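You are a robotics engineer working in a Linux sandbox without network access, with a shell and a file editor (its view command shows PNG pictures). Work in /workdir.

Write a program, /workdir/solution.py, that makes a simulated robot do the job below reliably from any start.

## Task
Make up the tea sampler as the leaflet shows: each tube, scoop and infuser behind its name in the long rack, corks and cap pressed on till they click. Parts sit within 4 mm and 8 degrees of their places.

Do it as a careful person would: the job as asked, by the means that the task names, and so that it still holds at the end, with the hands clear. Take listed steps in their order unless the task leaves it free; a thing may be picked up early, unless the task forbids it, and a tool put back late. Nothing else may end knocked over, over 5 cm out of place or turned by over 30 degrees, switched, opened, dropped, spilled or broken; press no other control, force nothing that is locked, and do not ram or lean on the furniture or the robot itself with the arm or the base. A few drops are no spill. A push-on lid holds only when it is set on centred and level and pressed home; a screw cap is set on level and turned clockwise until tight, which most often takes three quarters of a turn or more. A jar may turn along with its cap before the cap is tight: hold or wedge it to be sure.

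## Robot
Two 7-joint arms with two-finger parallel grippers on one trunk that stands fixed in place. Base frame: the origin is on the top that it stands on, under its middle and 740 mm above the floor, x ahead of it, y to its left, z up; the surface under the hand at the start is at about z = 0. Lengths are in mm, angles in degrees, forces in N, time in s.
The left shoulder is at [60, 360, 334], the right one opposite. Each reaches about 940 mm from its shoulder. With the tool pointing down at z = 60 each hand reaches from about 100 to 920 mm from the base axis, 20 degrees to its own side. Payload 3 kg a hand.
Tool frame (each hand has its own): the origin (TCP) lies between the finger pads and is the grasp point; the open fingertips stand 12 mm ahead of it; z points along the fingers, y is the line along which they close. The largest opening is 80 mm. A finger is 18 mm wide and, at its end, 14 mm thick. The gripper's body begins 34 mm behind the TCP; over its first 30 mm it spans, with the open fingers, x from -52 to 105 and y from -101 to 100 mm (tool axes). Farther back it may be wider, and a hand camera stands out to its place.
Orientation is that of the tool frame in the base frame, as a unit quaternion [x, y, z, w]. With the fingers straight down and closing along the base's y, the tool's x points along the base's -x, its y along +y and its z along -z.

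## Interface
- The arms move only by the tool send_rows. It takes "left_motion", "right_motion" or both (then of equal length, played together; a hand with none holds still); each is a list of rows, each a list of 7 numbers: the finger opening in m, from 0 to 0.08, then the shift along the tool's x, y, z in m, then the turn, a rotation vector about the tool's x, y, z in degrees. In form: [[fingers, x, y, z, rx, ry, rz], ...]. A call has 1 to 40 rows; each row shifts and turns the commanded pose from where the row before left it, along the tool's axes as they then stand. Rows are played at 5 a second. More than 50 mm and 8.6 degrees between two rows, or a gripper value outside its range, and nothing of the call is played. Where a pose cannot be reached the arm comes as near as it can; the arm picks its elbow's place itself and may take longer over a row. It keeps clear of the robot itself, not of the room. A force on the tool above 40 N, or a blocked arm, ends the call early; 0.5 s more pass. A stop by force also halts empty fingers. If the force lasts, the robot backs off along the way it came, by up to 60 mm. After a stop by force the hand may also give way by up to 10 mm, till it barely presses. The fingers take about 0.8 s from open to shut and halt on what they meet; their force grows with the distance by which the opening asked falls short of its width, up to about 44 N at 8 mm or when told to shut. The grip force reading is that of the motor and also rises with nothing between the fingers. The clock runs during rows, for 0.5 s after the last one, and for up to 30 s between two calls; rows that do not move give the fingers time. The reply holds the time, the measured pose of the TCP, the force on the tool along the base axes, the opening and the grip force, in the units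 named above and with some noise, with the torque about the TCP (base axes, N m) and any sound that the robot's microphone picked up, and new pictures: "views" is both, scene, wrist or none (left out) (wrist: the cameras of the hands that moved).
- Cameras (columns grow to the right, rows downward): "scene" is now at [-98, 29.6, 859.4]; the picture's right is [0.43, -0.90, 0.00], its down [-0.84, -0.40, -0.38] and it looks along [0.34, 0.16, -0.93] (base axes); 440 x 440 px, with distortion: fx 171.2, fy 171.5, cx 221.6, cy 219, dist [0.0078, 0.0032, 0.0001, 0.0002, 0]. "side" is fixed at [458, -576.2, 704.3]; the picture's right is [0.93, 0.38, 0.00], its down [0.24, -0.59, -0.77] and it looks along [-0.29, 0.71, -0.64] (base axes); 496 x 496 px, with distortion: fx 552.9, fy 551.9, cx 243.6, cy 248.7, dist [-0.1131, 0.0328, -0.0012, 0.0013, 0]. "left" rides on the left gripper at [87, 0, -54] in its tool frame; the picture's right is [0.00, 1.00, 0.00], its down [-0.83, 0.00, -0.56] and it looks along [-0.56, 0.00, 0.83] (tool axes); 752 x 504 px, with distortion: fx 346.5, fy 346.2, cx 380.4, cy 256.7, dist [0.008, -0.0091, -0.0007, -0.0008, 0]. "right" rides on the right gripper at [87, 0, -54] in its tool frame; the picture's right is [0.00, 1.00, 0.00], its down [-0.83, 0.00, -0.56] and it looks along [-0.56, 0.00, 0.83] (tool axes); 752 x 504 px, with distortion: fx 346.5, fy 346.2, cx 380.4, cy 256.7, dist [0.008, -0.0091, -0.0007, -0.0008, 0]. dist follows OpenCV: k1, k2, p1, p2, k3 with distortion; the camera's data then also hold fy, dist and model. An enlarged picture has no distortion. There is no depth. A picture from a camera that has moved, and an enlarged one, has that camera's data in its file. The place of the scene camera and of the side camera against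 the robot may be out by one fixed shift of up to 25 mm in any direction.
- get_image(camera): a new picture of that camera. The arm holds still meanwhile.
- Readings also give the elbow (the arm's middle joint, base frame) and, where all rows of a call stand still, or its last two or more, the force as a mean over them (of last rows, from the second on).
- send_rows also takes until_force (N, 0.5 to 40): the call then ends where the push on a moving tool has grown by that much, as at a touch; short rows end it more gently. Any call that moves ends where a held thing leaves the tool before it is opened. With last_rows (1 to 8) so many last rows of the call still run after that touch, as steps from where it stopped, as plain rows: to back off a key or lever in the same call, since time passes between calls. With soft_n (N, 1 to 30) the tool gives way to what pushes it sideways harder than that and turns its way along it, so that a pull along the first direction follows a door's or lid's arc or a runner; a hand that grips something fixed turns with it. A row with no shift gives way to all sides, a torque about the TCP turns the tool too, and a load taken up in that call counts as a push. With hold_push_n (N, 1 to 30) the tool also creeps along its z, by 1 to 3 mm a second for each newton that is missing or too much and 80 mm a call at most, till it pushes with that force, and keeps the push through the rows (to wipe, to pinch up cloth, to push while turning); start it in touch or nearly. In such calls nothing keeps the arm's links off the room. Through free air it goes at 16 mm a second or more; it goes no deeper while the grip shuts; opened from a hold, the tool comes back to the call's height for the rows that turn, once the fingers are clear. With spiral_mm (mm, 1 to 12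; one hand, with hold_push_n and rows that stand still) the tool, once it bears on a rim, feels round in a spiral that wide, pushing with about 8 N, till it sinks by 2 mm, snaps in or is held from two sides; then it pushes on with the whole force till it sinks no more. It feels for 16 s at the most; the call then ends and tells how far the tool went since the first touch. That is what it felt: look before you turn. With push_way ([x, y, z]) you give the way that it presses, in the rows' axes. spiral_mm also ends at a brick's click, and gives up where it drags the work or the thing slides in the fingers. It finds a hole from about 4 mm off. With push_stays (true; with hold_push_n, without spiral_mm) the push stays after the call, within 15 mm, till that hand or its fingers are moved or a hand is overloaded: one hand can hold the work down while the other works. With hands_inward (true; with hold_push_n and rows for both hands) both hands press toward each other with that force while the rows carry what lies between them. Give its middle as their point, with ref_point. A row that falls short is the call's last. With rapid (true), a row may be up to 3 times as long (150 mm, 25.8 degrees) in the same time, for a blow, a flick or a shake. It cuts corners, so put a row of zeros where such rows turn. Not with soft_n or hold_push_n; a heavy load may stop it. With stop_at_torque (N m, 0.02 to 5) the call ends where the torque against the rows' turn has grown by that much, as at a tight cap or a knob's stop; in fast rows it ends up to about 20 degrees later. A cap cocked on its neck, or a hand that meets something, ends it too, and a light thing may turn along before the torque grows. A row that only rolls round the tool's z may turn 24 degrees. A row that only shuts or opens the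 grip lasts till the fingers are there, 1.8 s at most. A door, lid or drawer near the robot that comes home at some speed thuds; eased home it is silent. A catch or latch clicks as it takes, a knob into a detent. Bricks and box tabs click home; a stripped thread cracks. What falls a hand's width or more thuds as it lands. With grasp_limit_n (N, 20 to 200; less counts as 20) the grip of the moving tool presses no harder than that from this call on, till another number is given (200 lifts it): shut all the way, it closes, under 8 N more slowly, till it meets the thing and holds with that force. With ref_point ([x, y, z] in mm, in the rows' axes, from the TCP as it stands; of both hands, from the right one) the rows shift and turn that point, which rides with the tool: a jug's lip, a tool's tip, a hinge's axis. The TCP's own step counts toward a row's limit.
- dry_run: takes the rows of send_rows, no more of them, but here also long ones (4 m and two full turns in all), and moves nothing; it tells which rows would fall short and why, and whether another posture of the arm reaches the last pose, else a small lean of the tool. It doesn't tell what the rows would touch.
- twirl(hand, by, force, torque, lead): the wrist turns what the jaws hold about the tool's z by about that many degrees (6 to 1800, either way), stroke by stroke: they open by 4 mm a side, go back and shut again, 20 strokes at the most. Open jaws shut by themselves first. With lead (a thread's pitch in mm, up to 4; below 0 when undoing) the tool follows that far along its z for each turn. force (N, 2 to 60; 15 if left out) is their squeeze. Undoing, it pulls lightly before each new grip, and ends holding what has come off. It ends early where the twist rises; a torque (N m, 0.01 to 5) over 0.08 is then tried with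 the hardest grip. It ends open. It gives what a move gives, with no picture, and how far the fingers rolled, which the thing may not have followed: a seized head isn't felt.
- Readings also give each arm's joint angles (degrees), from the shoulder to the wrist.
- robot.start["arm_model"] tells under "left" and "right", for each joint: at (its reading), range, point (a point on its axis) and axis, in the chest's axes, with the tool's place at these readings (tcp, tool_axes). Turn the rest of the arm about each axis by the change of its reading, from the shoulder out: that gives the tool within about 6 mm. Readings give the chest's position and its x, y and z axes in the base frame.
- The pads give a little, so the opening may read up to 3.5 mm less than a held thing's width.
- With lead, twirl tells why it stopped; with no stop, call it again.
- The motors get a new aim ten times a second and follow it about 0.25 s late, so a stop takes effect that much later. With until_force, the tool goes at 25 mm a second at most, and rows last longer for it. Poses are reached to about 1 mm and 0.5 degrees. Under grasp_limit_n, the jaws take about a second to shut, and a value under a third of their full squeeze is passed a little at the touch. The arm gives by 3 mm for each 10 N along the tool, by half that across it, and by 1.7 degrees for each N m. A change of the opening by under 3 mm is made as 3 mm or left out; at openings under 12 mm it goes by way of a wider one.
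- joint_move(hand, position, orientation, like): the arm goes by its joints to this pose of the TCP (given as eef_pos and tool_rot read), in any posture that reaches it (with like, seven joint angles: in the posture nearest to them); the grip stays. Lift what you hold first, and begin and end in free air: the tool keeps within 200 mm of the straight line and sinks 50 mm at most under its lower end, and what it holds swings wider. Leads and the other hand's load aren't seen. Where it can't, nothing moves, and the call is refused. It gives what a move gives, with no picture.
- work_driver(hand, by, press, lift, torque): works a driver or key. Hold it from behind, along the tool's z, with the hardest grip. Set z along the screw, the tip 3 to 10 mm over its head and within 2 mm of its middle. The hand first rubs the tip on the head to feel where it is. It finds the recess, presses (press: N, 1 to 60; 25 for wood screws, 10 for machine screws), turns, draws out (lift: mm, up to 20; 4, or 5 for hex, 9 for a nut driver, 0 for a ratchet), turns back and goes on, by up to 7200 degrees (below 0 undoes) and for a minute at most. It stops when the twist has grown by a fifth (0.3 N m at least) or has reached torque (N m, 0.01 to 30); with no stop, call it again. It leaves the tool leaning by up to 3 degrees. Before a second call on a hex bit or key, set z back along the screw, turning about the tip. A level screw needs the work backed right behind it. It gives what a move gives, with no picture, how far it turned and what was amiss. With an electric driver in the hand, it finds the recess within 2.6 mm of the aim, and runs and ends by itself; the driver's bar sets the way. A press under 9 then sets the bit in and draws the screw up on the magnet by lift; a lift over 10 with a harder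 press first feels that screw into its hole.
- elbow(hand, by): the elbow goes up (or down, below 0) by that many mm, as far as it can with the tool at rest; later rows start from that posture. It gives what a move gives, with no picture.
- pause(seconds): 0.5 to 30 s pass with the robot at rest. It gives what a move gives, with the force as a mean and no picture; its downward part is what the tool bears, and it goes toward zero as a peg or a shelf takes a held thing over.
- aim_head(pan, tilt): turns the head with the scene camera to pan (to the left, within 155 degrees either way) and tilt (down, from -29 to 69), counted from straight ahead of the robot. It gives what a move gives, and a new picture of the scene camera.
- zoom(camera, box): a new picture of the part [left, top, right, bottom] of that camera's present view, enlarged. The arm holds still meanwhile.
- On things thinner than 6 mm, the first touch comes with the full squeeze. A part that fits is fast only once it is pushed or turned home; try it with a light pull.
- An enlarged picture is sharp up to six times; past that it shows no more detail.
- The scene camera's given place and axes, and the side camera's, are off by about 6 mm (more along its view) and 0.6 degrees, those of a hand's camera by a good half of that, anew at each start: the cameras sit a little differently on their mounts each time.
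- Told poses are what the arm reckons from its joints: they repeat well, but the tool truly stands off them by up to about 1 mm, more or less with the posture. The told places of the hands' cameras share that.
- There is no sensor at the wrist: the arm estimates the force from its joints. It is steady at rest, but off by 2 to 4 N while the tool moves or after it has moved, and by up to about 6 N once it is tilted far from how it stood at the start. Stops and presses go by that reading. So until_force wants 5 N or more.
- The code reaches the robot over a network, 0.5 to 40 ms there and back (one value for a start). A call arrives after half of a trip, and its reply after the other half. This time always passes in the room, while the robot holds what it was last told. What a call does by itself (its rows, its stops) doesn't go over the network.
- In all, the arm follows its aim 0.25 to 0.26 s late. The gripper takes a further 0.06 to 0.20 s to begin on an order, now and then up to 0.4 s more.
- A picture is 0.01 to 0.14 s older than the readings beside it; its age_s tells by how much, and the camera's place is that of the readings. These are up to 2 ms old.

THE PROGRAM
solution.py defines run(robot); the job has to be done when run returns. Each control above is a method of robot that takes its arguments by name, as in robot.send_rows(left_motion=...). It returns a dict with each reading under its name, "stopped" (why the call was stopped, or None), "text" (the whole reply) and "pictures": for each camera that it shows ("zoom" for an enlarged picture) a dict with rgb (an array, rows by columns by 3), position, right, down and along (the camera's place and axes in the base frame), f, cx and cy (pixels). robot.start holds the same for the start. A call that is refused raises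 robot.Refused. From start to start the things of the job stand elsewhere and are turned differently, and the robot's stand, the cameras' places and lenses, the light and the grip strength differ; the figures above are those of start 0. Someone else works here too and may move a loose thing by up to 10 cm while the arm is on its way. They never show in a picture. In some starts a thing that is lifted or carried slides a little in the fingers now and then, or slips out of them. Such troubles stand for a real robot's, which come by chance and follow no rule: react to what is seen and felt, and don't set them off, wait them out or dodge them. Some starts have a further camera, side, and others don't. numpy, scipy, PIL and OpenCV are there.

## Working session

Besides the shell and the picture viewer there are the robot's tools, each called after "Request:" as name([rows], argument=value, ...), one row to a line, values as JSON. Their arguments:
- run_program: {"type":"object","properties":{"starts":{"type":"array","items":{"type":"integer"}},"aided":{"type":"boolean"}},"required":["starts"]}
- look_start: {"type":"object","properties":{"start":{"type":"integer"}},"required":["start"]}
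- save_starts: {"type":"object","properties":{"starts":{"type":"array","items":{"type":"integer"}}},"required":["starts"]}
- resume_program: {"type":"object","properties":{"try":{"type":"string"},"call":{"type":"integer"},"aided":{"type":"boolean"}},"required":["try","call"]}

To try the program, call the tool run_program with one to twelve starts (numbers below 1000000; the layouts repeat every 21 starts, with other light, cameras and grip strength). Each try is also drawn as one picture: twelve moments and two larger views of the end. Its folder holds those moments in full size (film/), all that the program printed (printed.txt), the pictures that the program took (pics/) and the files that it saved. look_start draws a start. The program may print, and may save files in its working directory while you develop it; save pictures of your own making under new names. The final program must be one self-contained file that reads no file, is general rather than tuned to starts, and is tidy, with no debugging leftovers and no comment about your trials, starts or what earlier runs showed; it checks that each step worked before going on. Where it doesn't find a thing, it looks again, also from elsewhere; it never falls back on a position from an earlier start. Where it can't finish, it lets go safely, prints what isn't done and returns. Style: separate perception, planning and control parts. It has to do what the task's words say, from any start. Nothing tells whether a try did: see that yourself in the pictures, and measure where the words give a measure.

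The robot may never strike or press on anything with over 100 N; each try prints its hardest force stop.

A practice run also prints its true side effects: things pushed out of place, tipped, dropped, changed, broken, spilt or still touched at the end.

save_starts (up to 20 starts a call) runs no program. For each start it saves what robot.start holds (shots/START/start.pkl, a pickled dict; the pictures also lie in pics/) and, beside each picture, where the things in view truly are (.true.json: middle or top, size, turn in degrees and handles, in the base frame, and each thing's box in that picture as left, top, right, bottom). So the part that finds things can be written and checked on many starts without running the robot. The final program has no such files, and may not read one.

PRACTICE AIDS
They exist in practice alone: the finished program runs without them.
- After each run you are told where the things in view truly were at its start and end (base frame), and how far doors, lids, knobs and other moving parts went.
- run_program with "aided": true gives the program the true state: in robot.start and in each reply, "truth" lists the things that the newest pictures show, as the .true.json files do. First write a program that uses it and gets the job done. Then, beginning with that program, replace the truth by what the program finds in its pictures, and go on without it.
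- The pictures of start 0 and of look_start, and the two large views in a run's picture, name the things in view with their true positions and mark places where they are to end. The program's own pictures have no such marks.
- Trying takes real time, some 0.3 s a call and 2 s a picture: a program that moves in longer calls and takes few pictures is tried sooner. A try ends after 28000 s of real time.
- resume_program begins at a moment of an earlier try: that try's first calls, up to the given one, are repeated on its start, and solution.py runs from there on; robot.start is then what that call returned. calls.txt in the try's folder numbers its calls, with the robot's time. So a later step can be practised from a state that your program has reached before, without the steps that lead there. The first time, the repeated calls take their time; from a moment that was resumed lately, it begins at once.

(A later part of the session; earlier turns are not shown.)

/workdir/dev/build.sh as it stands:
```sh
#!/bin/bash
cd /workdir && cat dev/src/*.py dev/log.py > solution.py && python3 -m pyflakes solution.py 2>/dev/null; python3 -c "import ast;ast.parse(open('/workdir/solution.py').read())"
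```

View /workdir/v/a.png

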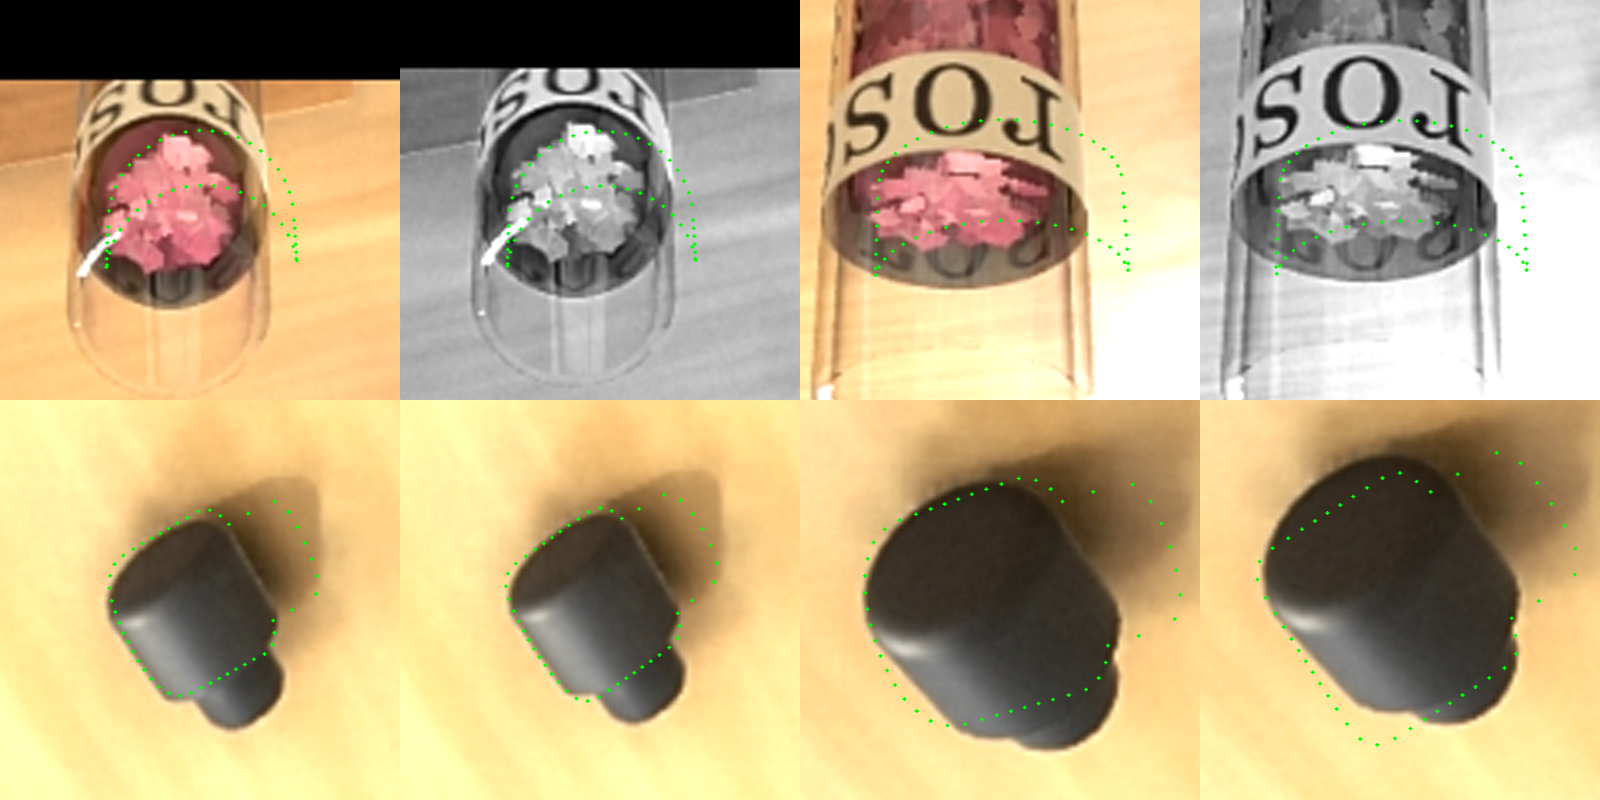

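```bash
cd /workdir && dev/build.sh; wc -l dev/src/*.py && cat dev/src/00_head.py dev/src/10_view.py dev/src/15_shapes.py
```

```text
  110 dev/src/00_head.py
  185 dev/src/10_view.py
  148 dev/src/15_shapes.py
  207 dev/src/20_find.py
  184 dev/src/25_scene.py
  134 dev/src/30_arm.py
  132 dev/src/35_route.py
   17 dev/src/40_reach.py
  234 dev/src/45_plan.py
   74 dev/src/50_rig.py
  175 dev/src/60_skills.py
   83 dev/src/70_job.py
 1683 total
"""Makes up the tea sampler in the leaflet's order: tubes, corks, scoop, infuser, cap.

Parts of this file: geometry, perception, planning, control, and the job itself.
Lengths are in mm and angles in degrees, in the robot's base frame unless said otherwise.
"""
import copy
from dataclasses import dataclass, field, replace
from functools import cached_property

import cv2
import numpy as np
from scipy import ndimage
from scipy.optimize import least_squares, linear_sum_assignment
from scipy.sparse.csgraph import dijkstra
from scipy.spatial.transform import Rotation

HANDS = ("left", "right")
UP = np.array([0.0, 0.0, 1.0])


# ======================================================================== geometry

def turn_z(angle):
    c, s = np.cos(np.radians(angle)), np.sin(np.radians(angle))
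    return np.array([[c, -s, 0.0], [s, c, 0.0], [0.0, 0.0, 1.0]])


def turn_by(vector):
    """Rotation matrix of a rotation vector in degrees."""
    return Rotation.from_rotvec(vector, degrees=True).as_matrix()


def turn_of(matrix):
    """Rotation vector, in degrees, of a rotation matrix."""
    return Rotation.from_matrix(matrix).as_rotvec(degrees=True)


def wrap(angle):
    return (angle + 180.0) % 360.0 - 180.0


def dot(a, b):
    return (a * b).sum(-1)


def norm(a):
    return np.linalg.norm(a, axis=-1)


def at_height(xy, z):
    return np.array([xy[0], xy[1], z], float)


def tool_axes(yaw, lean=0.0):
    """Fingers down, the camera facing `yaw`; a positive lean points the fingers that way too and lowers the camera."""
    return turn_z(yaw) @ np.diag([-1.0, 1.0, -1.0]) @ turn_by([0.0, -lean, 0.0])


@dataclass
class Block:
    """A box with rounded edges; with no width it is a rod, with no size a ball."""
    centre: np.ndarray
    half: tuple
    axes: np.ndarray = field(default_factory=lambda: np.eye(3))
    radius: float = 0.0

    def distance(self, points):
        inside = np.abs((points - self.centre) @ self.axes) - self.half
        return norm(np.maximum(inside, 0)) + np.minimum(inside.max(-1), 0) - self.radius


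@dataclass
class Can:
    """An upright cylinder."""
    centre: np.ndarray
    low: float
    high: float
    radius: float

    def distance(self, points):
        out = norm(points[..., :2] - self.centre[:2]) - self.radius
        over = np.maximum(points[..., 2] - self.high, self.low - points[..., 2])
        return np.hypot(np.maximum(out, 0), np.maximum(over, 0)) + np.minimum(np.maximum(out, over), 0)


def least_distance(points, blocks):
    return np.min([block.distance(points).min(-1) for block in blocks], 0)


def skin(x, y, z, pitch):
    """Points on the faces of the box that spans these three ranges."""
    ticks = [np.linspace(a, b, int(np.ceil((b - a) / pitch)) + 1) for a, b in (x, y, z)]
    grid = np.stack(np.meshgrid(*ticks, indexing="ij"), -1)
    outer = np.ones(grid.shape[:3], bool)
    outer[1:-1, 1:-1, 1:-1] = False
    return grid[outer]


HAND_BODY = np.concatenate([skin((-22, 22), (-102, 102), (-100, -34), 11), skin((-52, -28), (-19, 19), (-82, -42), 9),
                            skin((22, 72), (-6, 6), (-95, -68), 12), skin((76, 108), (-20, 20), (-76, -43), 9)])


def finger_parts(opening):
    """Points on the tips and the shanks of both fingers, in the tool frame."""
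    tip = skin((-9, 9), (0, 14), (-6, 12), 4.7)
    shank = np.concatenate([skin((-9.5, 9.5), (3, 16), (-12, -8), 6), skin((-10, 10), (7, 21), (-22, -18), 7),
                            skin((-11, 11), (6, 27), (-34, -28), 7)])
    return [(part + [0, opening / 2, 0]) * [1, side, 1] for side in (1, -1) for part in (tip, shank)]


# ======================================================================== perception: pictures and outlines

CAMERA_PLACE = np.array([87.0, 0.0, -53.6])  # of a hand's camera, in the tool frame
CAMERA_AXES = np.array([[0, 1, 0], [-0.8265, 0, -0.5629], [-0.5629, 0, 0.8265]]).T
CAMERA_SLANT = 34.3


class View:
    """A hand camera's picture, taken with the TCP at `tcp`.

    `mount` (shift and turn in the camera's axes) tells how the camera sits off its nominal place.
    """

    def __init__(self, picture, tcp, opening, mount):
        self.rgb = picture["rgb"].astype(np.float32)
        axes = np.stack([picture["right"], picture["down"], picture["along"]], 1)
        self.told_axes = Rotation.from_matrix(axes).as_matrix()
        self.tcp, self.tool_axes = tcp, self.told_axes @ CAMERA_AXES.T
        self.told_position = tcp + self.tool_axes @ CAMERA_PLACE
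        self.focal = np.array([picture["f"], picture.get("fy", picture["f"])], float)
        self.centre = np.array([picture["cx"], picture["cy"]], float)
        self.dist = np.array(picture.get("dist", np.zeros(5)), float)
        self.size = np.array(self.rgb.shape[1::-1])
        self.grey, self.white = self.rgb.mean(2), self.rgb.min(2)
        self.warmth, self.yellow = self.rgb @ np.float32([1, 0, -1]), self.rgb @ np.float32([-1.36, 4, -2.64])
        self.set_mount(mount)
        self.free = np.ones(self.grey.shape, np.uint8)  # zero where the fingers are in the way
        for part in finger_parts(opening):
            pixels = self.project(part @ self.tool_axes.T + tcp).astype(np.int32)
            cv2.fillConvexPoly(self.free, cv2.convexHull(pixels), 0)
        self.free = cv2.erode(self.free, np.ones((5, 5))).astype(np.float32)

    def set_mount(self, mount):
        self.position = self.told_position + self.told_axes @ mount[:3]
        self.axes = self.told_axes @ turn_by(mount[3:])

    def project(self, points):
        """Pixels of points; those behind the camera or far outside its field land far off the picture."""
        local = (points - self.position) @ self.axes
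        depth = np.maximum(local[..., 2], 1e-3)
        x, y = np.clip(local[..., 0] / depth, -2, 2), np.clip(local[..., 1] / depth, -2, 2)
        k1, k2, p1, p2, k3 = self.dist
        r2 = x * x + y * y
        held = np.minimum(r2, 3.0)
        gain = 1 + held * (k1 + held * (k2 + held * k3))
        bent = np.stack([x * gain + 2 * p1 * x * y + p2 * (r2 + 2 * x * x),
                         y * gain + p1 * (r2 + 2 * y * y) + 2 * p2 * x * y], -1)
        return bent * self.focal + self.centre

    def shows(self, pixels, border=2.0):
        return ((pixels >= border) & (pixels <= self.size - 1 - border)).all(-1) & (sample(self.free, pixels) > 0.5)

    def scale(self, point):
        """Pixels to a mm at this point."""
        return self.focal[0] / max((point - self.position) @ self.axes[:, 2], 1.0)

    def colours(self, points):
        """The colours at these points, and which of them the picture shows."""
        pixels = self.project(points)
        return sample(self.rgb, pixels), self.shows(pixels)

    def plan(self, grid, z):
        """The picture as a plan of the level z: colours, and where it is shown."""
        return self.colours(np.concatenate([grid, np.full(grid.shape[:2] + (1,), z)], -1))

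    @cached_property
    def wood(self):
        """The tint of the table in this picture."""
        colours, shown = self.plan(grid_of(np.array([[0, -450], [430, 450]]), 8.0), 0.0)
        return np.median(tint(colours[shown] if shown.any() else self.rgb.reshape(-1, 3)), 0)


def tint(colours):
    """Red and blue against green, on a log scale: the same in light and shade."""
    level = np.log(colours + 8)
    return level[..., ::2] - level[..., 1:2]


def grid_of(area, pitch):
    return np.stack(np.meshgrid(*[np.arange(a, b, pitch) for a, b in area.T], indexing="ij"), -1)


def in_sight(eyes, points, screens):
    """Which points can be seen from their eyes, past these blocks."""
    way = eyes - points
    rays = points[..., None, :] + np.arange(3.0, 170, 4)[:, None] * (way / norm(way)[..., None])[..., None, :]
    return least_distance(rays, screens) > 0


def sample(image, pixels):
    flat = pixels.reshape(-1, 2).astype(np.float32)
    padded = np.pad(flat, ((0, 256 - len(flat) % 256), (0, 0))).reshape(-1, 256, 2)
    values = cv2.remap(image, padded, None, cv2.INTER_LINEAR, borderMode=cv2.BORDER_REPLICATE)
    return values.reshape((-1,) + image.shape[2:])[:len(flat)].reshape(pixels.shape[:-1] + image.shape[2:])


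def ring(radius, z, count=36):
    angle = np.linspace(0, 2 * np.pi, count, endpoint=False)
    return np.stack([radius * np.cos(angle), radius * np.sin(angle), np.full(count, float(z))], 1)


@dataclass
class Outline:
    """Points on a thing's edges, each with the edge's direction and the way to its lighter side (zero: it has none)."""
    points: np.ndarray
    along: np.ndarray
    lighter: np.ndarray

    @staticmethod
    def circle(centre, radius, count=36, dark_inside=True):
        out = ring(1.0, 0, count)
        return Outline(centre + radius * out, np.cross(UP, out), out if dark_inside else -out)

    @staticmethod
    def line(a, b, lighter, count):
        a, b = np.array(a, float), np.array(b, float)
        return Outline(np.linspace(a, b, count), np.tile((b - a) / norm(b - a), (count, 1)),
                       np.tile(np.array(lighter, float), (count, 1)))

    @staticmethod
    def join(outlines):
        return Outline(*(np.concatenate([getattr(o, name) for o in outlines]) for name in ("points", "along", "lighter")))

    def where(self, keep):
        return Outline(self.points[keep], self.along[keep], self.lighter[keep])

    def placed(self, position, axes):
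        return Outline(self.points @ axes.T + position, self.along @ axes.T, self.lighter @ axes.T)


def find_edges(view, outline, reach, image=None):
    """For each outline point the nearest strong edge across it: pixel, normal, step in brightness (-1: not shown)."""
    pixels = view.project(outline.points)
    along = view.project(outline.points + 0.1 * outline.along) - pixels
    along /= np.maximum(norm(along), 1e-9)[:, None]
    normal = along[:, ::-1] * [1, -1]
    normal *= np.sign(dot(normal, view.project(outline.points + 0.1 * outline.lighter) - pixels))[:, None]
    offsets = np.arange(-np.ceil(reach) - 3, np.ceil(reach) + 3.1, 0.5)
    spots = pixels[:, None, None] + offsets[:, None, None] * normal[:, None, None] \
        + np.array([-1.0, 0, 1])[:, None] * along[:, None, None]
    profile = sample(view.grey if image is None else image, spots).mean(2)
    slope = 5 * ndimage.gaussian_filter1d(profile, 2.0, axis=1, order=1)
    peak = (slope >= np.roll(slope, 1, 1)) & (slope > np.roll(slope, -1, 1)) & (np.abs(offsets) <= reach)
    best = (np.where(peak, slope, 0) * np.exp(-0.5 * (offsets / reach) ** 2)).argmax(1).clip(1, len(offsets) - 2)
    rows = np.arange(len(best))
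    before, top, after = slope[rows, best - 1], slope[rows, best], slope[rows, best + 1]
    shift = offsets[best] + 0.25 * (after - before) / np.maximum(2 * top - before - after, 1e-6)
    step = np.where(view.shows(pixels, 4) & outline.lighter.any(1), np.where(peak[rows, best], top, 0).clip(0), -1)
    return pixels + np.where(step > 0, shift, 0)[:, None] * normal, normal, step


@dataclass
class Fit:
    values: np.ndarray
    support: float  # the share of the shown outline that lies on clear edges


def fit_outline(views, model, guess, spread, reaches, image="grey", faint=3.0):
    """Adjusts `guess` till the outline `model(values, view)` lies on the pictures' edges.

    `spread` is how far each value may be off; `reaches` are the search widths in pixels, round by round.
    """
    guess, spread = np.array(guess, float), np.array(spread, float)
    values = guess.copy()
    for reach in reaches:
        edges = [find_edges(view, model(values, view), reach, getattr(view, image)) for view in views]
        steps = np.concatenate([step for _, _, step in edges])
        clear = steps > faint

        def misfit(x):
            return np.concatenate([dot(view.project(model(x, view).points) - pixels, normal)
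                                   for view, (pixels, normal, _) in zip(views, edges)])

        off = misfit(values)
        slope = np.stack([(misfit(values + 0.01 * unit) - off) / 0.01 for unit in np.eye(len(values))], 1)
        change = np.zeros(len(values))
        for width in np.geomspace(reach, reach / 2.5 if reach > 2 else 0.4, 6):
            weight = clear / (1 + ((off + slope @ change) / width) ** 2) ** 2 / max(width, 1.0) ** 2
            change = np.linalg.solve(slope.T * weight @ slope + np.diag(spread ** -2.0),
                                     (guess - values) / spread ** 2 - slope.T * weight @ off)
        values = values + change
    on_edge = np.sum(clear & (np.abs(off + slope @ change) < max(reaches[-1] / 2, 1.0)))
    return Fit(values, on_edge / max(np.sum(steps >= 0), len(steps) / (2 * len(views)), 1))


# ======================================================================== perception: the things' shapes

TEAS = ("mint", "rose", "chamomile", "lavender", "marigold", "cornflower", "rosehip", "cinnamon")
RACK_TOP, RACK_FLOOR, STAND_TOP, STAND_FLOOR = 42.0, 12.0, 25.0, 6.0
HOLES = {"scoop": (-163.0, 6.5), **{tea: (36.0 * i - 126, 13.5) for i, tea in enumerate(TEAS)},
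         "infuser": (163.0, 9.5)}  # place along the rack and radius
BAND_RADIUS, BAND_LOW, BAND_HIGH = 13.3, 70.2, 81.8
# Radius and height of the corners of a stopper's head and plug.
CORK_HEAD = np.array([(10.5, 12.0), (12.4, 13.0), (13.2, 15.0), (13.2, 24.5), (12.9, 25.7), (12.0, 26.7), (10.7, 27.0)])
CORK_PLUG = np.array([(9.7, 0.0), (10.75, 1.2), (10.75, 24.0)])
CAP_HEAD = np.array([(9.7, 9.0), (10.5, 10.0), (10.5, 23.5), (10.1, 24.8), (9.2, 25.7), (8.0, 26.0)])
CAP_PLUG = np.array([(6.3, 0.0), (7.0, 1.0), (7.0, 24.0)])


def pad_outline():
    """The dark pads of the open fingers, in the tool frame."""
    lines = []
    for s in (-1, 1):
        lines += [Outline.line([9, s * 49.5, -2.5], [9, s * 49.5, 8], [0, s, 0], 12),
                  Outline.line([7, s * 48.6, -5.3], [-7, s * 48.6, -5.3], [0, s, 0], 12),
                  Outline.line([9, s * 41.5, 9.7], [9, s * 47.5, 9.7], [0, 0, 1], 6),
                  Outline.line([-9, s * 41.5, -5.15], [-9, s * 46, -5.15], [0, 0, -1], 4),
                  Outline.line([-9, s * 40.3, -3.5], [-9, s * 40.3, -1], [0, -s, 0], 3)]
    return Outline.join(lines)


def holes_outline(names, count=20):
    """The rims of these holes, in the rack's frame."""
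    return Outline.join([Outline.circle(np.array([HOLES[name][0], 0, RACK_TOP]), HOLES[name][1] - 0.1, count)
                         for name in names])


def facing(eye, radius):
    """Bearing of the eye from an upright cylinder, and the half angle of the side that it sees, in radians."""
    return np.arctan2(eye[1], eye[0]), np.arccos(min(radius / max(norm(eye[:2]), 1e-6), 1.0))


def arc(radius, z, angles, lighter):
    """Part of a level circle; `lighter` is (outward, upward)."""
    out = np.stack([np.cos(angles), np.sin(angles), 0 * angles], 1)
    return Outline(radius * out + z * UP, np.cross(UP, out), lighter[0] * out + lighter[1] * UP)


def flanks(eye, radius, low, high, count, dark_inside=True):
    """The two sides of an upright cylinder as seen from `eye`."""
    bearing, half = facing(eye, radius)
    lines = []
    for angle in (bearing - half, bearing + half):
        out = np.array([np.cos(angle), np.sin(angle), 0])
        lines.append(Outline.line(radius * out + low * UP, radius * out + high * UP, out if dark_inside else -out, count))
    return Outline.join(lines)


def band_outline(eye):
    """A tube's white paper band, in the tube's frame."""
    bearing, half = facing(eye, BAND_RADIUS)
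    angles = bearing + 0.93 * half * np.linspace(-1, 1, 21)
    return Outline.join([arc(BAND_RADIUS, BAND_LOW, angles, (0, 1)), arc(BAND_RADIUS, BAND_HIGH, angles, (0, -1)),
                         flanks(eye, BAND_RADIUS, BAND_LOW + 1.5, BAND_HIGH - 1.5, 6, dark_inside=False)])


def silhouette(eye, profile, centre, count=48):
    """The edge of a dark, convex, turned body as seen from `eye`, at even angles about a point inside it."""
    depth = norm(eye - centre)
    sight = (eye - centre) / depth
    aside = np.cross(sight, UP) + [0, 1e-9, 0]
    plane = np.array([aside, np.cross(sight, aside)]) / norm(aside)
    body = np.concatenate([ring(radius, z, 48) for radius, z in profile]) - centre
    flat = body @ plane.T * (depth / (depth - body @ sight))[:, None]
    rays, normals = ring(1, 0, count)[:, :2], ring(1, 0, 180)[:, :2]
    lengths = (flat @ normals.T).max(0) / np.maximum(rays @ normals.T, 1e-6)
    out = normals[lengths.argmin(1)] @ plane
    return Outline(centre + lengths.min(1)[:, None] * rays @ plane, np.cross(sight, out), out)


def stopper_outline(head, plug, dark_plug):
    """The outline of a stopper's dark head and of what shows of its plug, in the stopper's frame."""
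    def outline(eye):
        centre = 17.0 * UP
        wide, narrow = silhouette(eye, head, centre), silhouette(eye, plug, centre)
        beyond = norm(narrow.points - centre) > norm(wide.points - centre)
        wide.points[beyond], wide.along[beyond], wide.lighter[beyond] = (
            narrow.points[beyond], narrow.along[beyond], narrow.lighter[beyond] * dark_plug)
        return wide
    return outline


def scoop_outline(eye):
    """The edge of the scoop's dark hollow, in the scoop's frame: its mouth faces x."""
    points = ring(11.5, 0, 48)
    out = points / 11.5
    points[:, 2] = np.minimum(119.2 - 2.39 * points[:, 0], 108.0)
    along = np.roll(points, -1, 0) - np.roll(points, 1, 0)
    return Outline(points, along / norm(along)[:, None], out)


def infuser_outline(eye):
    """The edge of the infuser's dark bore, in the infuser's frame."""
    return Outline.circle(100 * UP, 7.5)


def seen_from(view, shape, position, axes):
    """The outline `shape(eye)` of a thing with this pose."""
    return shape((view.position - position) @ axes).placed(position, axes)


def calibrate(views, rack_pose):
    """How a hand's camera sits on its mount, from the open fingers' pads and several views of the empty rack.

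    The fit's values are the mount, the rack's pose, and small shifts for what the arm reckons amiss.
    """
    pads, holes = pad_outline(), holes_outline(TEAS, 12)
    fingers = copy.copy(views[0])
    fingers.grey = np.median([view.grey for view in views], 0).astype(np.float32)
    fingers.free = np.ones_like(fingers.free)
    on_fingers = Outline.join([pads] * 3).placed(fingers.tcp, fingers.tool_axes)

    def pads_only(values, view):
        view.set_mount(values)
        return on_fingers

    spread = [4, 4, 7, 0.3, 0.3, 0.3]
    mount = max((fit_outline([fingers], pads_only, [0, down, along, 0, 0, 0], spread, (14, 8, 4, 2), faint=6)
                 for down in (0, -4, 4) for along in (0, -7, 7)), key=lambda fit: fit.support).values

    def model(values, view):
        view.set_mount(values[:6])
        if view is fingers:
            return on_fingers
        wobble = values[10:].reshape(-1, 3)[views.index(view)]
        return holes.placed(at_height(values[6:8], values[9]) + wobble, turn_z(values[8]))

    fit = fit_outline([fingers] + views, model, np.r_[mount, rack_pose, np.zeros(1 + 3 * len(views))],
                      spread + [10, 10, 3, 0.7] + [0.4] * 3 * len(views), (12, 9, 6, 4, 3, 2, 2))
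    for view in views:
        view.set_mount(fit.values[:6])
    return fit


def right_way_round(views, pose):
    """The rack's pose with its x towards the wider end hole, and how much better that way fits than the other."""
    ends = holes_outline(("scoop", "infuser"), 30)
    fits = [fit_outline(views, lambda values, view: ends.placed(at_height(values, 0), turn_z(values[2])),
                        np.add(pose, [0, 0, turn]), [0.3, 0.3, 0.1], (2, 2)) for turn in (0, 180)]
    lead = fits[0].support - fits[1].support
    return np.array([pose[0], pose[1], wrap(pose[2] + 180 * (lead < 0))]), abs(lead)
```

```bash
cd /workdir && cat dev/src/20_find.py dev/src/25_scene.py
```

```text
# ======================================================================== perception: finding things on the table

TABLE = np.array([[-30.0, -800.0], [650.0, 830.0]])  # the corners of the area that is searched
TEA_TINTS = {"mint": (-0.35, -0.20), "rose": (0.25, 0.45), "chamomile": (-0.05, -0.27), "lavender": (-0.05, 0.72),
             "marigold": (0.30, -0.49), "cornflower": (-0.38, 0.84), "rosehip": (0.63, 0.15), "cinnamon": (0.16, 0.06)}
CORK_TINT, CAP_TINT = (0.13, 0.07), (-0.20, 0.36)  # all against the table's tint


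def stamp(shape, yaw, pitch, reach):
    """The pattern `shape(x, y)` turned by yaw, as a kernel for plans."""
    spots = grid_of(np.array([[-reach] * 2, [reach + 1] * 2], float), pitch) @ turn_z(yaw)[:2, :2]
    return shape(spots[..., 0], spots[..., 1]).astype(np.float32)


def peaks(score, grid, floor, apart):
    """The cells of the local maxima above `floor`, best first."""
    size = 2 * int(apart / (grid[1, 0, 0] - grid[0, 0, 0])) + 1
    found = []
    for cell in sorted(map(tuple, np.argwhere((score > floor) & (score == ndimage.maximum_filter(score, size)))),
                       key=lambda cell: -score[cell]):
        if all(norm(grid[cell] - grid[other]) > apart for other in found):
            found.append(cell)
    return found


class Ground:
    """Where the table is bare, and where it is white; whatever else lies on it counts as a low obstacle."""
    PITCH, HEIGHT = 2.5, 40.0

    def __init__(self, views):
        self.grid = grid_of(TABLE, self.PITCH)
        plans = [view.plan(self.grid, 0.0) for view in views]
        self.bare = np.any([shown & (norm(tint(colours) - view.wood) < 0.08)
                            for view, (colours, shown) in zip(views, plans)], 0)
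        white = sum(shown & (colours.min(2) > 0.55 * (colours.max(2) + 30)) for colours, shown in plans)
        self.white = white / np.maximum(sum(shown for _, shown in plans), 1)
        self.room = self.PITCH * ndimage.distance_transform_edt(np.pad(ndimage.binary_closing(self.bare), 1))[1:-1, 1:-1]

    def cells(self, points):
        cells = np.round((points[..., :2] - TABLE[0]) / self.PITCH).astype(int).clip(0, np.array(self.bare.shape) - 1)
        return cells[..., 0], cells[..., 1]

    def bare_around(self, spot, radius):
        return self.bare[self.cells(np.concatenate([ring(radius + more, 0) for more in (0, 4, 8)])[:, :2] + spot[:2])].mean()

    def distance(self, points):
        return np.hypot(self.room[self.cells(points)], np.maximum(points[..., 2] - self.HEIGHT, 0))


def find_leaflets(ground):
    """A block for each leaflet: an A3 sheet that leans back at 60 degrees from a white edge on the table."""
    def strip(at, low, high):
        return lambda x, y: ((np.abs(x - at) < 12) & (np.abs(y) >= low) & (np.abs(y) < high)) / (24 * 420 / pitch ** 2)

    pitch, yaws = 2 * ground.PITCH, np.arange(-40.0, 41, 2)
    grid, white, bare = (plan[::2, ::2].astype(np.float32) for plan in (ground.grid, ground.white, ground.bare))
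    scores = []
    for yaw in yaws:
        paper, beside, ahead, table = (
            cv2.filter2D(plan, -1, stamp(shape, yaw, pitch, 260), borderType=cv2.BORDER_REPLICATE)
            for plan, shape in ((white, strip(14, 0, 210)), (white, strip(14, 210, 250)),
                                (white, strip(-14, 0, 210)), (bare, strip(-14, 0, 210))))
        scores.append((paper - ahead - beside) * (table > 0.6))
    blocks = []
    for cell in peaks(np.max(scores, 0), grid, 0.55, 300):
        axes = turn_z(yaws[np.argmax(scores, 0)[cell]]) @ turn_by([0, 30, 0])
        blocks.append(Block(at_height(grid[cell], 0) + axes @ [70, 0, 100], (75, 213, 200), axes))
    return blocks


def find_rack(views, pitch=4.0):
    """Pose (x, y, yaw) of the rack, a dark bar with a row of darker holes, or None. Its x points to the infuser."""
    def rack(x, y):
        off = np.hypot(x % 36 - 18, y)
        hole, between = (np.abs(x) < 144) & (off < 11), (np.abs(x) < 150) & (np.abs(y) < 20) & (off > 15)
        bar, table = (np.abs(x) < 180) & (np.abs(y) < 40), (np.abs(x) < 180) & (np.abs(np.abs(y) - 60) < 10)
        return sum(light / light.sum() - dark / dark.sum() for light, dark in ((between, hole), (table, bar)))

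    grid = grid_of(TABLE, pitch)
    plans = [view.plan(grid, RACK_TOP) for view in views]
    count = sum(shown for _, shown in plans)
    level = sum(np.log(colour[..., 0] + 10) * shown for colour, shown in plans) / np.maximum(count, 1)
    level = np.where(count > 0, level, np.median(level[count > 0]) - 0.5).astype(np.float32)
    guesses = []
    for yaw in np.arange(-180.0, 0, 2.5):
        score = cv2.filter2D(level, -1, stamp(rack, yaw, pitch, 196))
        guesses.append((score.max(), *grid.reshape(-1, 2)[score.argmax()], yaw))
    _, x, y, yaw = max(guesses)
    rims = holes_outline(HOLES)
    fits = [fit_outline(views, lambda pose, view: rims.placed(at_height(pose, 0), turn_z(pose[2])),
                        [x + shift * np.cos(np.radians(yaw)), y + shift * np.sin(np.radians(yaw)), way],
                        [6, 6, 2], (6, 4, 3, 3)) for way in (yaw, yaw + 180) for shift in (-36, 0, 36)]
    best = max(fits, key=lambda fit: fit.support)
    return best.values if best.support > 0.2 else None


def probe(view, spots, pattern):
    """Colours at a pattern of points (towards the camera, aside, up) about each spot, and where all are shown."""
    towards = view.position[:2] - spots
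    towards /= np.maximum(norm(towards), 1e-6)[:, None]
    xy = spots[:, None] + pattern[:, :1] * towards[:, None] + pattern[:, 1:2] * (towards[:, None, ::-1] * [-1, 1])
    colours, shown = view.colours(np.concatenate([xy, np.broadcast_to(pattern[:, 2:], xy.shape[:2] + (1,))], -1))
    return colours, shown.all(1)


def fan(radius, z, angles):
    """Pattern points on a level circle; angle 0 is towards the camera."""
    angles = np.radians(angles)
    return np.stack([radius * np.cos(angles), radius * np.sin(angles), np.full(len(angles), float(z))], 1)


def score_map(views, grid, height, rate, share):
    """For each spot the mean of its best marks `rate(view, spots)`, from this share of the views that show it."""
    spots = grid.reshape(-1, 2)
    marks = np.full((len(views), len(spots)), np.nan)
    for row, view in zip(marks, views):
        seen = view.plan(grid, height)[1].ravel()
        row[seen] = rate(view, spots[seen])
    used = np.maximum(np.ceil(share * np.isfinite(marks).sum(0)), 2)
    ranked = -np.sort(-np.nan_to_num(marks).clip(0), 0)
    return ((ranked * (np.arange(len(views))[:, None] < used)).sum(0) / used).reshape(grid.shape[:2])


def rate_head(radius):
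    """Marks for a stopper's dark head of this radius on the light table."""
    inside = np.concatenate([fan(0.72 * radius, 26, np.arange(0, 360, 45)), fan(radius, 16, [-35, 0, 35])])
    outside = fan(radius + 4.5, 26, np.linspace(75, 285, 9))

    def rate(view, spots):
        colours, shown = probe(view, spots, np.concatenate([inside, outside]))
        dark, light = np.split(colours[..., 1] + 5, [len(inside)], 1)
        return np.where(shown, 1 - np.sort(dark, 1)[:, -2] / np.sort(light, 1)[:, 2], np.nan)
    return rate


def rate_band(view, spots):
    """Marks for the white band of a tube in a stand: paler than what is below, above and beside it."""
    z = STAND_FLOOR + (BAND_LOW + BAND_HIGH) / 2
    pattern = [fan(BAND_RADIUS, z + up, np.arange(-60, 61, 20)) for up in (0, -16, 17)] + [fan(21, z, [-75, 75])]
    colours, shown = probe(view, spots, np.concatenate(pattern))
    band, below, above, beside = np.split(colours.min(2), [7, 14, 21], 1)
    marks = np.sort((band - np.maximum(below, above)) / (band + 40), 1)[:, 1:].clip(-0.2, 0.5).mean(1)
    marks *= (5 * np.median(band / (colours[:, :7].max(2) + 10), 1) - 1.25).clip(0, 1)
    level = np.median(band, 1)
    marks = np.minimum(marks, (level - beside.max(1)) / (level + 40) + 0.15)
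    return np.where(shown & (norm(view.position[:2] - spots) > 0.2 * (view.position[2] - z)), marks, np.nan)


def stand_places(pose, side):
    """The feet of a stand's four tubes and of its tool; `side` is where the back tube stands."""
    places = np.array([[0, -58, 0], [0, 0, 0], [0, 58, 0], [68, 58 * side, 0], [68, 0, 0]], float)
    return places @ turn_z(pose[2]).T + at_height(pose, STAND_FLOOR)


def find_stands(views, pitch=2.5):
    """The two stands, by the bands of their tubes: for each its pose and side, as `stand_places` takes them."""
    grid = grid_of(TABLE, pitch)
    marks = np.sqrt(ndimage.maximum_filter(score_map(views, grid, STAND_FLOOR + BAND_HIGH, rate_band, 0.6), 3))
    best, how = np.zeros(marks.shape), np.zeros(marks.shape + (2,))
    for side in (1, -1):
        for yaw in np.arange(-180.0, 180, 2):
            shifts = np.round(stand_places([0, 0, yaw], side)[:4, :2] / pitch).astype(int)
            score = np.mean([np.roll(marks, -shift, (0, 1)) for shift in shifts], 0) ** 2
            how[score > best] = yaw, side
            best = np.maximum(best, score)
    stands = []
    for cell in peaks(best, grid, 0.12, 150)[:2]:
        yaw, side = how[cell]

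        def bands(pose, view, side=side):
            return Outline.join([seen_from(view, band_outline, foot, np.eye(3)) for foot in stand_places(pose, side)[:4]])

        stands.append((fit_outline(views, bands, [*grid[cell], yaw], [4, 4, 3], (4, 3, 2, 2), "white").values, side))
    return stands


def tint_at(views, centre, radius):
    """The tint, against the table's, of a level disc, in the views that look down on it most steeply."""
    disc = np.concatenate([ring(radius * share, 0, 12) for share in (0.35, 0.7, 1.0)]) + centre
    tints = []
    for view in sorted(views, key=lambda view: norm((view.position - centre)[:2])):
        colours, shown = view.colours(disc)
        if shown.all():
            tints.append(tint(np.median(colours, 0)) - view.wood)
    return np.mean(tints[:2], 0) if tints else np.full(2, 9.0)


def name_teas(views, feet):
    """Which tea each tube holds: {tea: foot}. A tube whose colour fits none is left out."""
    seen = np.array([tint_at(views, foot + 71 * UP, 6) for foot in feet]).reshape(-1, 2)
    misfit = norm(seen[:, None] - np.array([TEA_TINTS[tea] for tea in TEAS]))
    return {TEAS[j]: feet[i] for i, j in zip(*linear_sum_assignment(misfit ** 2)) if misfit[i, j] < 0.25}


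def find_stoppers(views, ground):
    """("cork" or "cap", spot) of what may be stoppers on the table, the clearest first."""
    grid = grid_of(TABLE, 3.0)
    score = np.maximum(*(score_map(views, grid, 26, rate_head(radius), 0.7) for radius in (13.5, 10.5)))
    found = []
    for cell in peaks(score, grid, 0.1, 18):
        if ground.bare_around(grid[cell], 20) > 0.75:
            cork, cap = norm(tint_at(views, at_height(grid[cell], 22), 5) - [CORK_TINT, CAP_TINT])
            if min(cork, cap) < 0.2:
                found.append(("cork" if cork < cap else "cap", grid[cell]))
    return found


# ======================================================================== perception: what is known of the scene

@dataclass(eq=False)
class Kind:
    """A kind of part. Heights count from its foot."""
    height: float
    radius: float
    opaque: float  # it hides what is behind it up to this height
    grip: float  # where the TCP takes it
    outline: callable
    image: str  # the picture's channel in which its outline stands out
    plug: float = 0.0  # how deep it goes into what it stoppers


TUBE = Kind(100.0, 13.0, BAND_HIGH, 90.0, band_outline, "white")
KINDS = {**{tea: TUBE for tea in TEAS},
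         "scoop": Kind(108.0, 13.5, 108.0, 89.0, scoop_outline, "grey"),
         "infuser": Kind(100.0, 9.0, 100.0, 90.0, infuser_outline, "grey"),
         "cork": Kind(27.0, 13.5, 27.0, 22.5, stopper_outline(CORK_HEAD, CORK_PLUG, False), "yellow", 11.0),
         "cap": Kind(26.0, 10.5, 26.0, 20.0, stopper_outline(CAP_HEAD, CAP_PLUG, True), "warmth", 9.0)}
ROBOT_BLOCKS = (
    [Block(np.array([60.0, y, 65]), (0, 0, 65), radius=62) for y in (-360, 360)]
    + [Block(np.array([60.0, y, 0]), (0, 0, 10), radius=78) for y in (-360, 360)]
    + [Block(np.array([-25.0, y, 20]), (40, 60, 40), radius=32) for y in (-360, 360)]
    + [Block(np.array([0.0, 0, 0]), (0, 0, 40), radius=52), Block(np.array([-15.0, 0, 85]), (82, 26, 10), radius=6),
       Block(np.array([-60.0, 0, 475]), (12, 8, 385), turn_by([0, -8.5, 0]), 10),
       Block(np.array([-110.0, 0, 860]), (0, 0, 0), radius=90)])
TOP = Block(np.array([300.0, 0, -100]), (900, 1500, 100))
WALL = Block(np.array([880.0, 0, 0]), (200, 1500, 1500))
LOW_AIR = Block(np.array([300.0, 0, 0]), (900, 1500, 130))  # all that stands on the table, but for the leaflets
ANY_LEAFLET = Block(np.array([680.0, 0, 0]), (200, 1500, 270))


@dataclass(eq=False)
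class Place:
    """Where a part is, or is to go: in or over a hole of the rack, in a stand, or on the table."""
    foot: np.ndarray
    yaw: float = 0.0  # where the scoop's mouth faces, or where a lying part's top points
    hole: str = None
    depth: float = 0.0  # how far under a rim the foot is
    lying: bool = False

    @property
    def axes(self):
        return turn_z(self.yaw) @ turn_by([0, 90 * self.lying, 0])


@dataclass(eq=False)
class Part:
    name: str
    place: Place

    @property
    def kind(self):
        return KINDS[self.name]

    @property
    def middle(self):
        return self.place.foot + self.place.axes[:, 2] * self.kind.height / 2

    def body(self, height):
        foot, axes, radius = self.place.foot, self.place.axes, self.kind.radius + 0.5
        if self.place.lying:
            return Block(foot + axes[:, 2] * height / 2, (radius, radius, height / 2), axes)
        return Can(foot, foot[2], foot[2] + height, radius)


class Scene:
    def __init__(self):
        self.rack, self.ground, self.parts = None, None, []
        self.stands, self.leaflets = [], [ANY_LEAFLET]

    def seat(self, hole, stopper=None):
        """The place in this hole of the rack or, for a stopper, on what stands in it."""
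        rim, depth = (RACK_FLOOR + 100, KINDS[stopper].plug) if stopper else (RACK_TOP, RACK_TOP - RACK_FLOOR)
        foot = turn_z(self.rack[2]) @ [HOLES[hole][0], 0, 0] + at_height(self.rack, rim - depth)
        return Place(foot, self.rack[2] - 90, hole, depth)

    def at(self, hole, stopper=False):
        """The part that stands in this hole, or the stopper on it, or None."""
        return next((part for part in self.parts if part.place.hole == hole and bool(part.kind.plug) == stopper), None)

    def named(self, name):
        return [part for part in self.parts if part.name == name]

    def move_rack(self, pose):
        """Takes the rack, and what stands in it, to be at this pose."""
        turn = turn_z(pose[2] - self.rack[2])
        for part in self.parts:
            if part.place.hole:
                part.place.foot = turn @ (part.place.foot - at_height(self.rack, 0)) + at_height(pose, 0)
                part.place.yaw += pose[2] - self.rack[2]
        self.rack = np.array(pose)

    def furniture(self):
        centre, axes = at_height(self.rack, 0), turn_z(self.rack[2])
        return [TOP, WALL, Block(centre, (182, 24, RACK_TOP), axes), Block(centre, (188, 45, 6), axes),
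                *self.stands, *self.leaflets]

    def solids(self, without=None):
        return self.furniture() + [part.body(part.kind.height) for part in self.parts if part is not without]

    def screens(self, without=None):
        return self.furniture()[1:] + ROBOT_BLOCKS + [part.body(part.kind.opaque) for part in self.parts if part is not without]

    def airspace(self):
        """What a travelling arm keeps clear of."""
        return [LOW_AIR, WALL, *self.leaflets]


def locate(views, kind, place, screens, reach):
    """Where a part near `place` is in the views, and the share of its outline that shows there.

    `reach` is how many mm from `place` its edges are sought.
    """
    def placed(values):
        return replace(place, foot=values[:3], yaw=values[3])

    def outline(values, view):
        return seen_from(view, kind.outline, values[:3], placed(values).axes)

    guess = np.array([*place.foot, place.yaw])
    seen = {view: in_sight(view.position, outline(guess, view).points, screens) for view in views}
    views = [view for view in views if seen[view].any()]
    if not views:
        return place, 0.0
    pixels = max(reach * views[-1].scale(place.foot + kind.grip * UP), 3.0)
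    fit = fit_outline(views, lambda values, view: outline(values, view).where(seen[view]), guess,
                      [4.0, 4.0, 0.7, 15.0 if place.lying else 1.0], np.geomspace(pixels, 2.0, 4), kind.image)
    return placed(fit.values), fit.support


def locate_rack(views, scene, hole, screens):
    """The rack's pose by the rims of this empty hole and those near it, and the share of them that shows there."""
    near = [name for name in HOLES if not scene.at(name) and abs(HOLES[name][0] - HOLES[hole][0]) < 80]
    rims = Outline.join([holes_outline([hole], 40), holes_outline(near)])
    rims.points[:, 0] -= HOLES[hole][0]
    guess = np.array([*scene.seat(hole).foot[:2], 0.0, scene.rack[2]])

    def outline(values):
        return rims.placed(values[:3], turn_z(values[3]))

    seen = {view: in_sight(view.position, outline(guess).points, screens) for view in views}
    fit = fit_outline(views, lambda values, view: outline(values).where(seen[view]), guess, [3, 3, 0.7, 0.2], (7, 4, 2, 2))
    yaw = fit.values[3]
    return np.r_[fit.values[:2] - turn_z(yaw)[:2, 0] * HOLES[hole][0], yaw], fit.support


def read_stands(views, scene):
    """Enters the stands, their tubes and their tools into the scene."""
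    stands = find_stands(views)
    places = [stand_places(*stand) for stand in stands]
    scene.stands = [Block(at_height((feet[1] + feet[4]) / 2, 0), (57, 82, STAND_TOP), turn_z(pose[2]))
                    for (pose, _), feet in zip(stands, places)]
    teas = name_teas(views, [foot for feet in places for foot in feet[:4]])
    scene.parts = [Part(tea, Place(foot, depth=STAND_TOP - STAND_FLOOR)) for tea, foot in teas.items()]
    if len(stands) == 2:
        tools = [Place(feet[4], pose[2] + 180, depth=STAND_TOP - STAND_FLOOR)
                 for (pose, _), feet in zip(stands, places)]
        tools.sort(key=lambda place: tint_at(views, place.foot + 100 * UP, 6) @ [-1, 1])  # wood first, then steel
        scene.parts += [Part(name, place) for name, place in zip(("scoop", "infuser"), tools)]


def settle_stopper(views, kind, spot, screens):
    """How a stopper near this spot stands or lies on the table, and the share of its outline that shows so."""
    upright = locate(views, kind, Place(at_height(spot, 0)), screens, 4.0)
    if upright[1] > 0.85:
        return upright
    guesses = [Place(at_height(spot, kind.radius) - 15 * turn_z(yaw)[:, 0], yaw, lying=True) for yaw in range(0, 360, 30)]
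    lying = max((locate(views, kind, guess, screens, 5.0) for guess in guesses), key=lambda found: found[1])
    return lying if lying[1] > upright[1] + 0.05 else upright


def read_stoppers(views, scene):
    """Enters the corks and the cap on the table into the scene, in place of those known before."""
    scene.parts = [part for part in scene.parts if part.place.hole or not part.kind.plug]
    solids, screens = scene.solids() + ROBOT_BLOCKS, scene.screens()
    found = [(name, *settle_stopper(views, KINDS[name], spot, screens)) for name, spot in find_stoppers(views, scene.ground)
             if least_distance(at_height(spot, 20)[None], solids) > 10]
    for name, place, support in sorted(found, key=lambda entry: -entry[2]):
        if support > 0.55 and len(scene.named(name)) < (len(TEAS) if name == "cork" else 1):
            scene.parts.append(Part(name, place))
```

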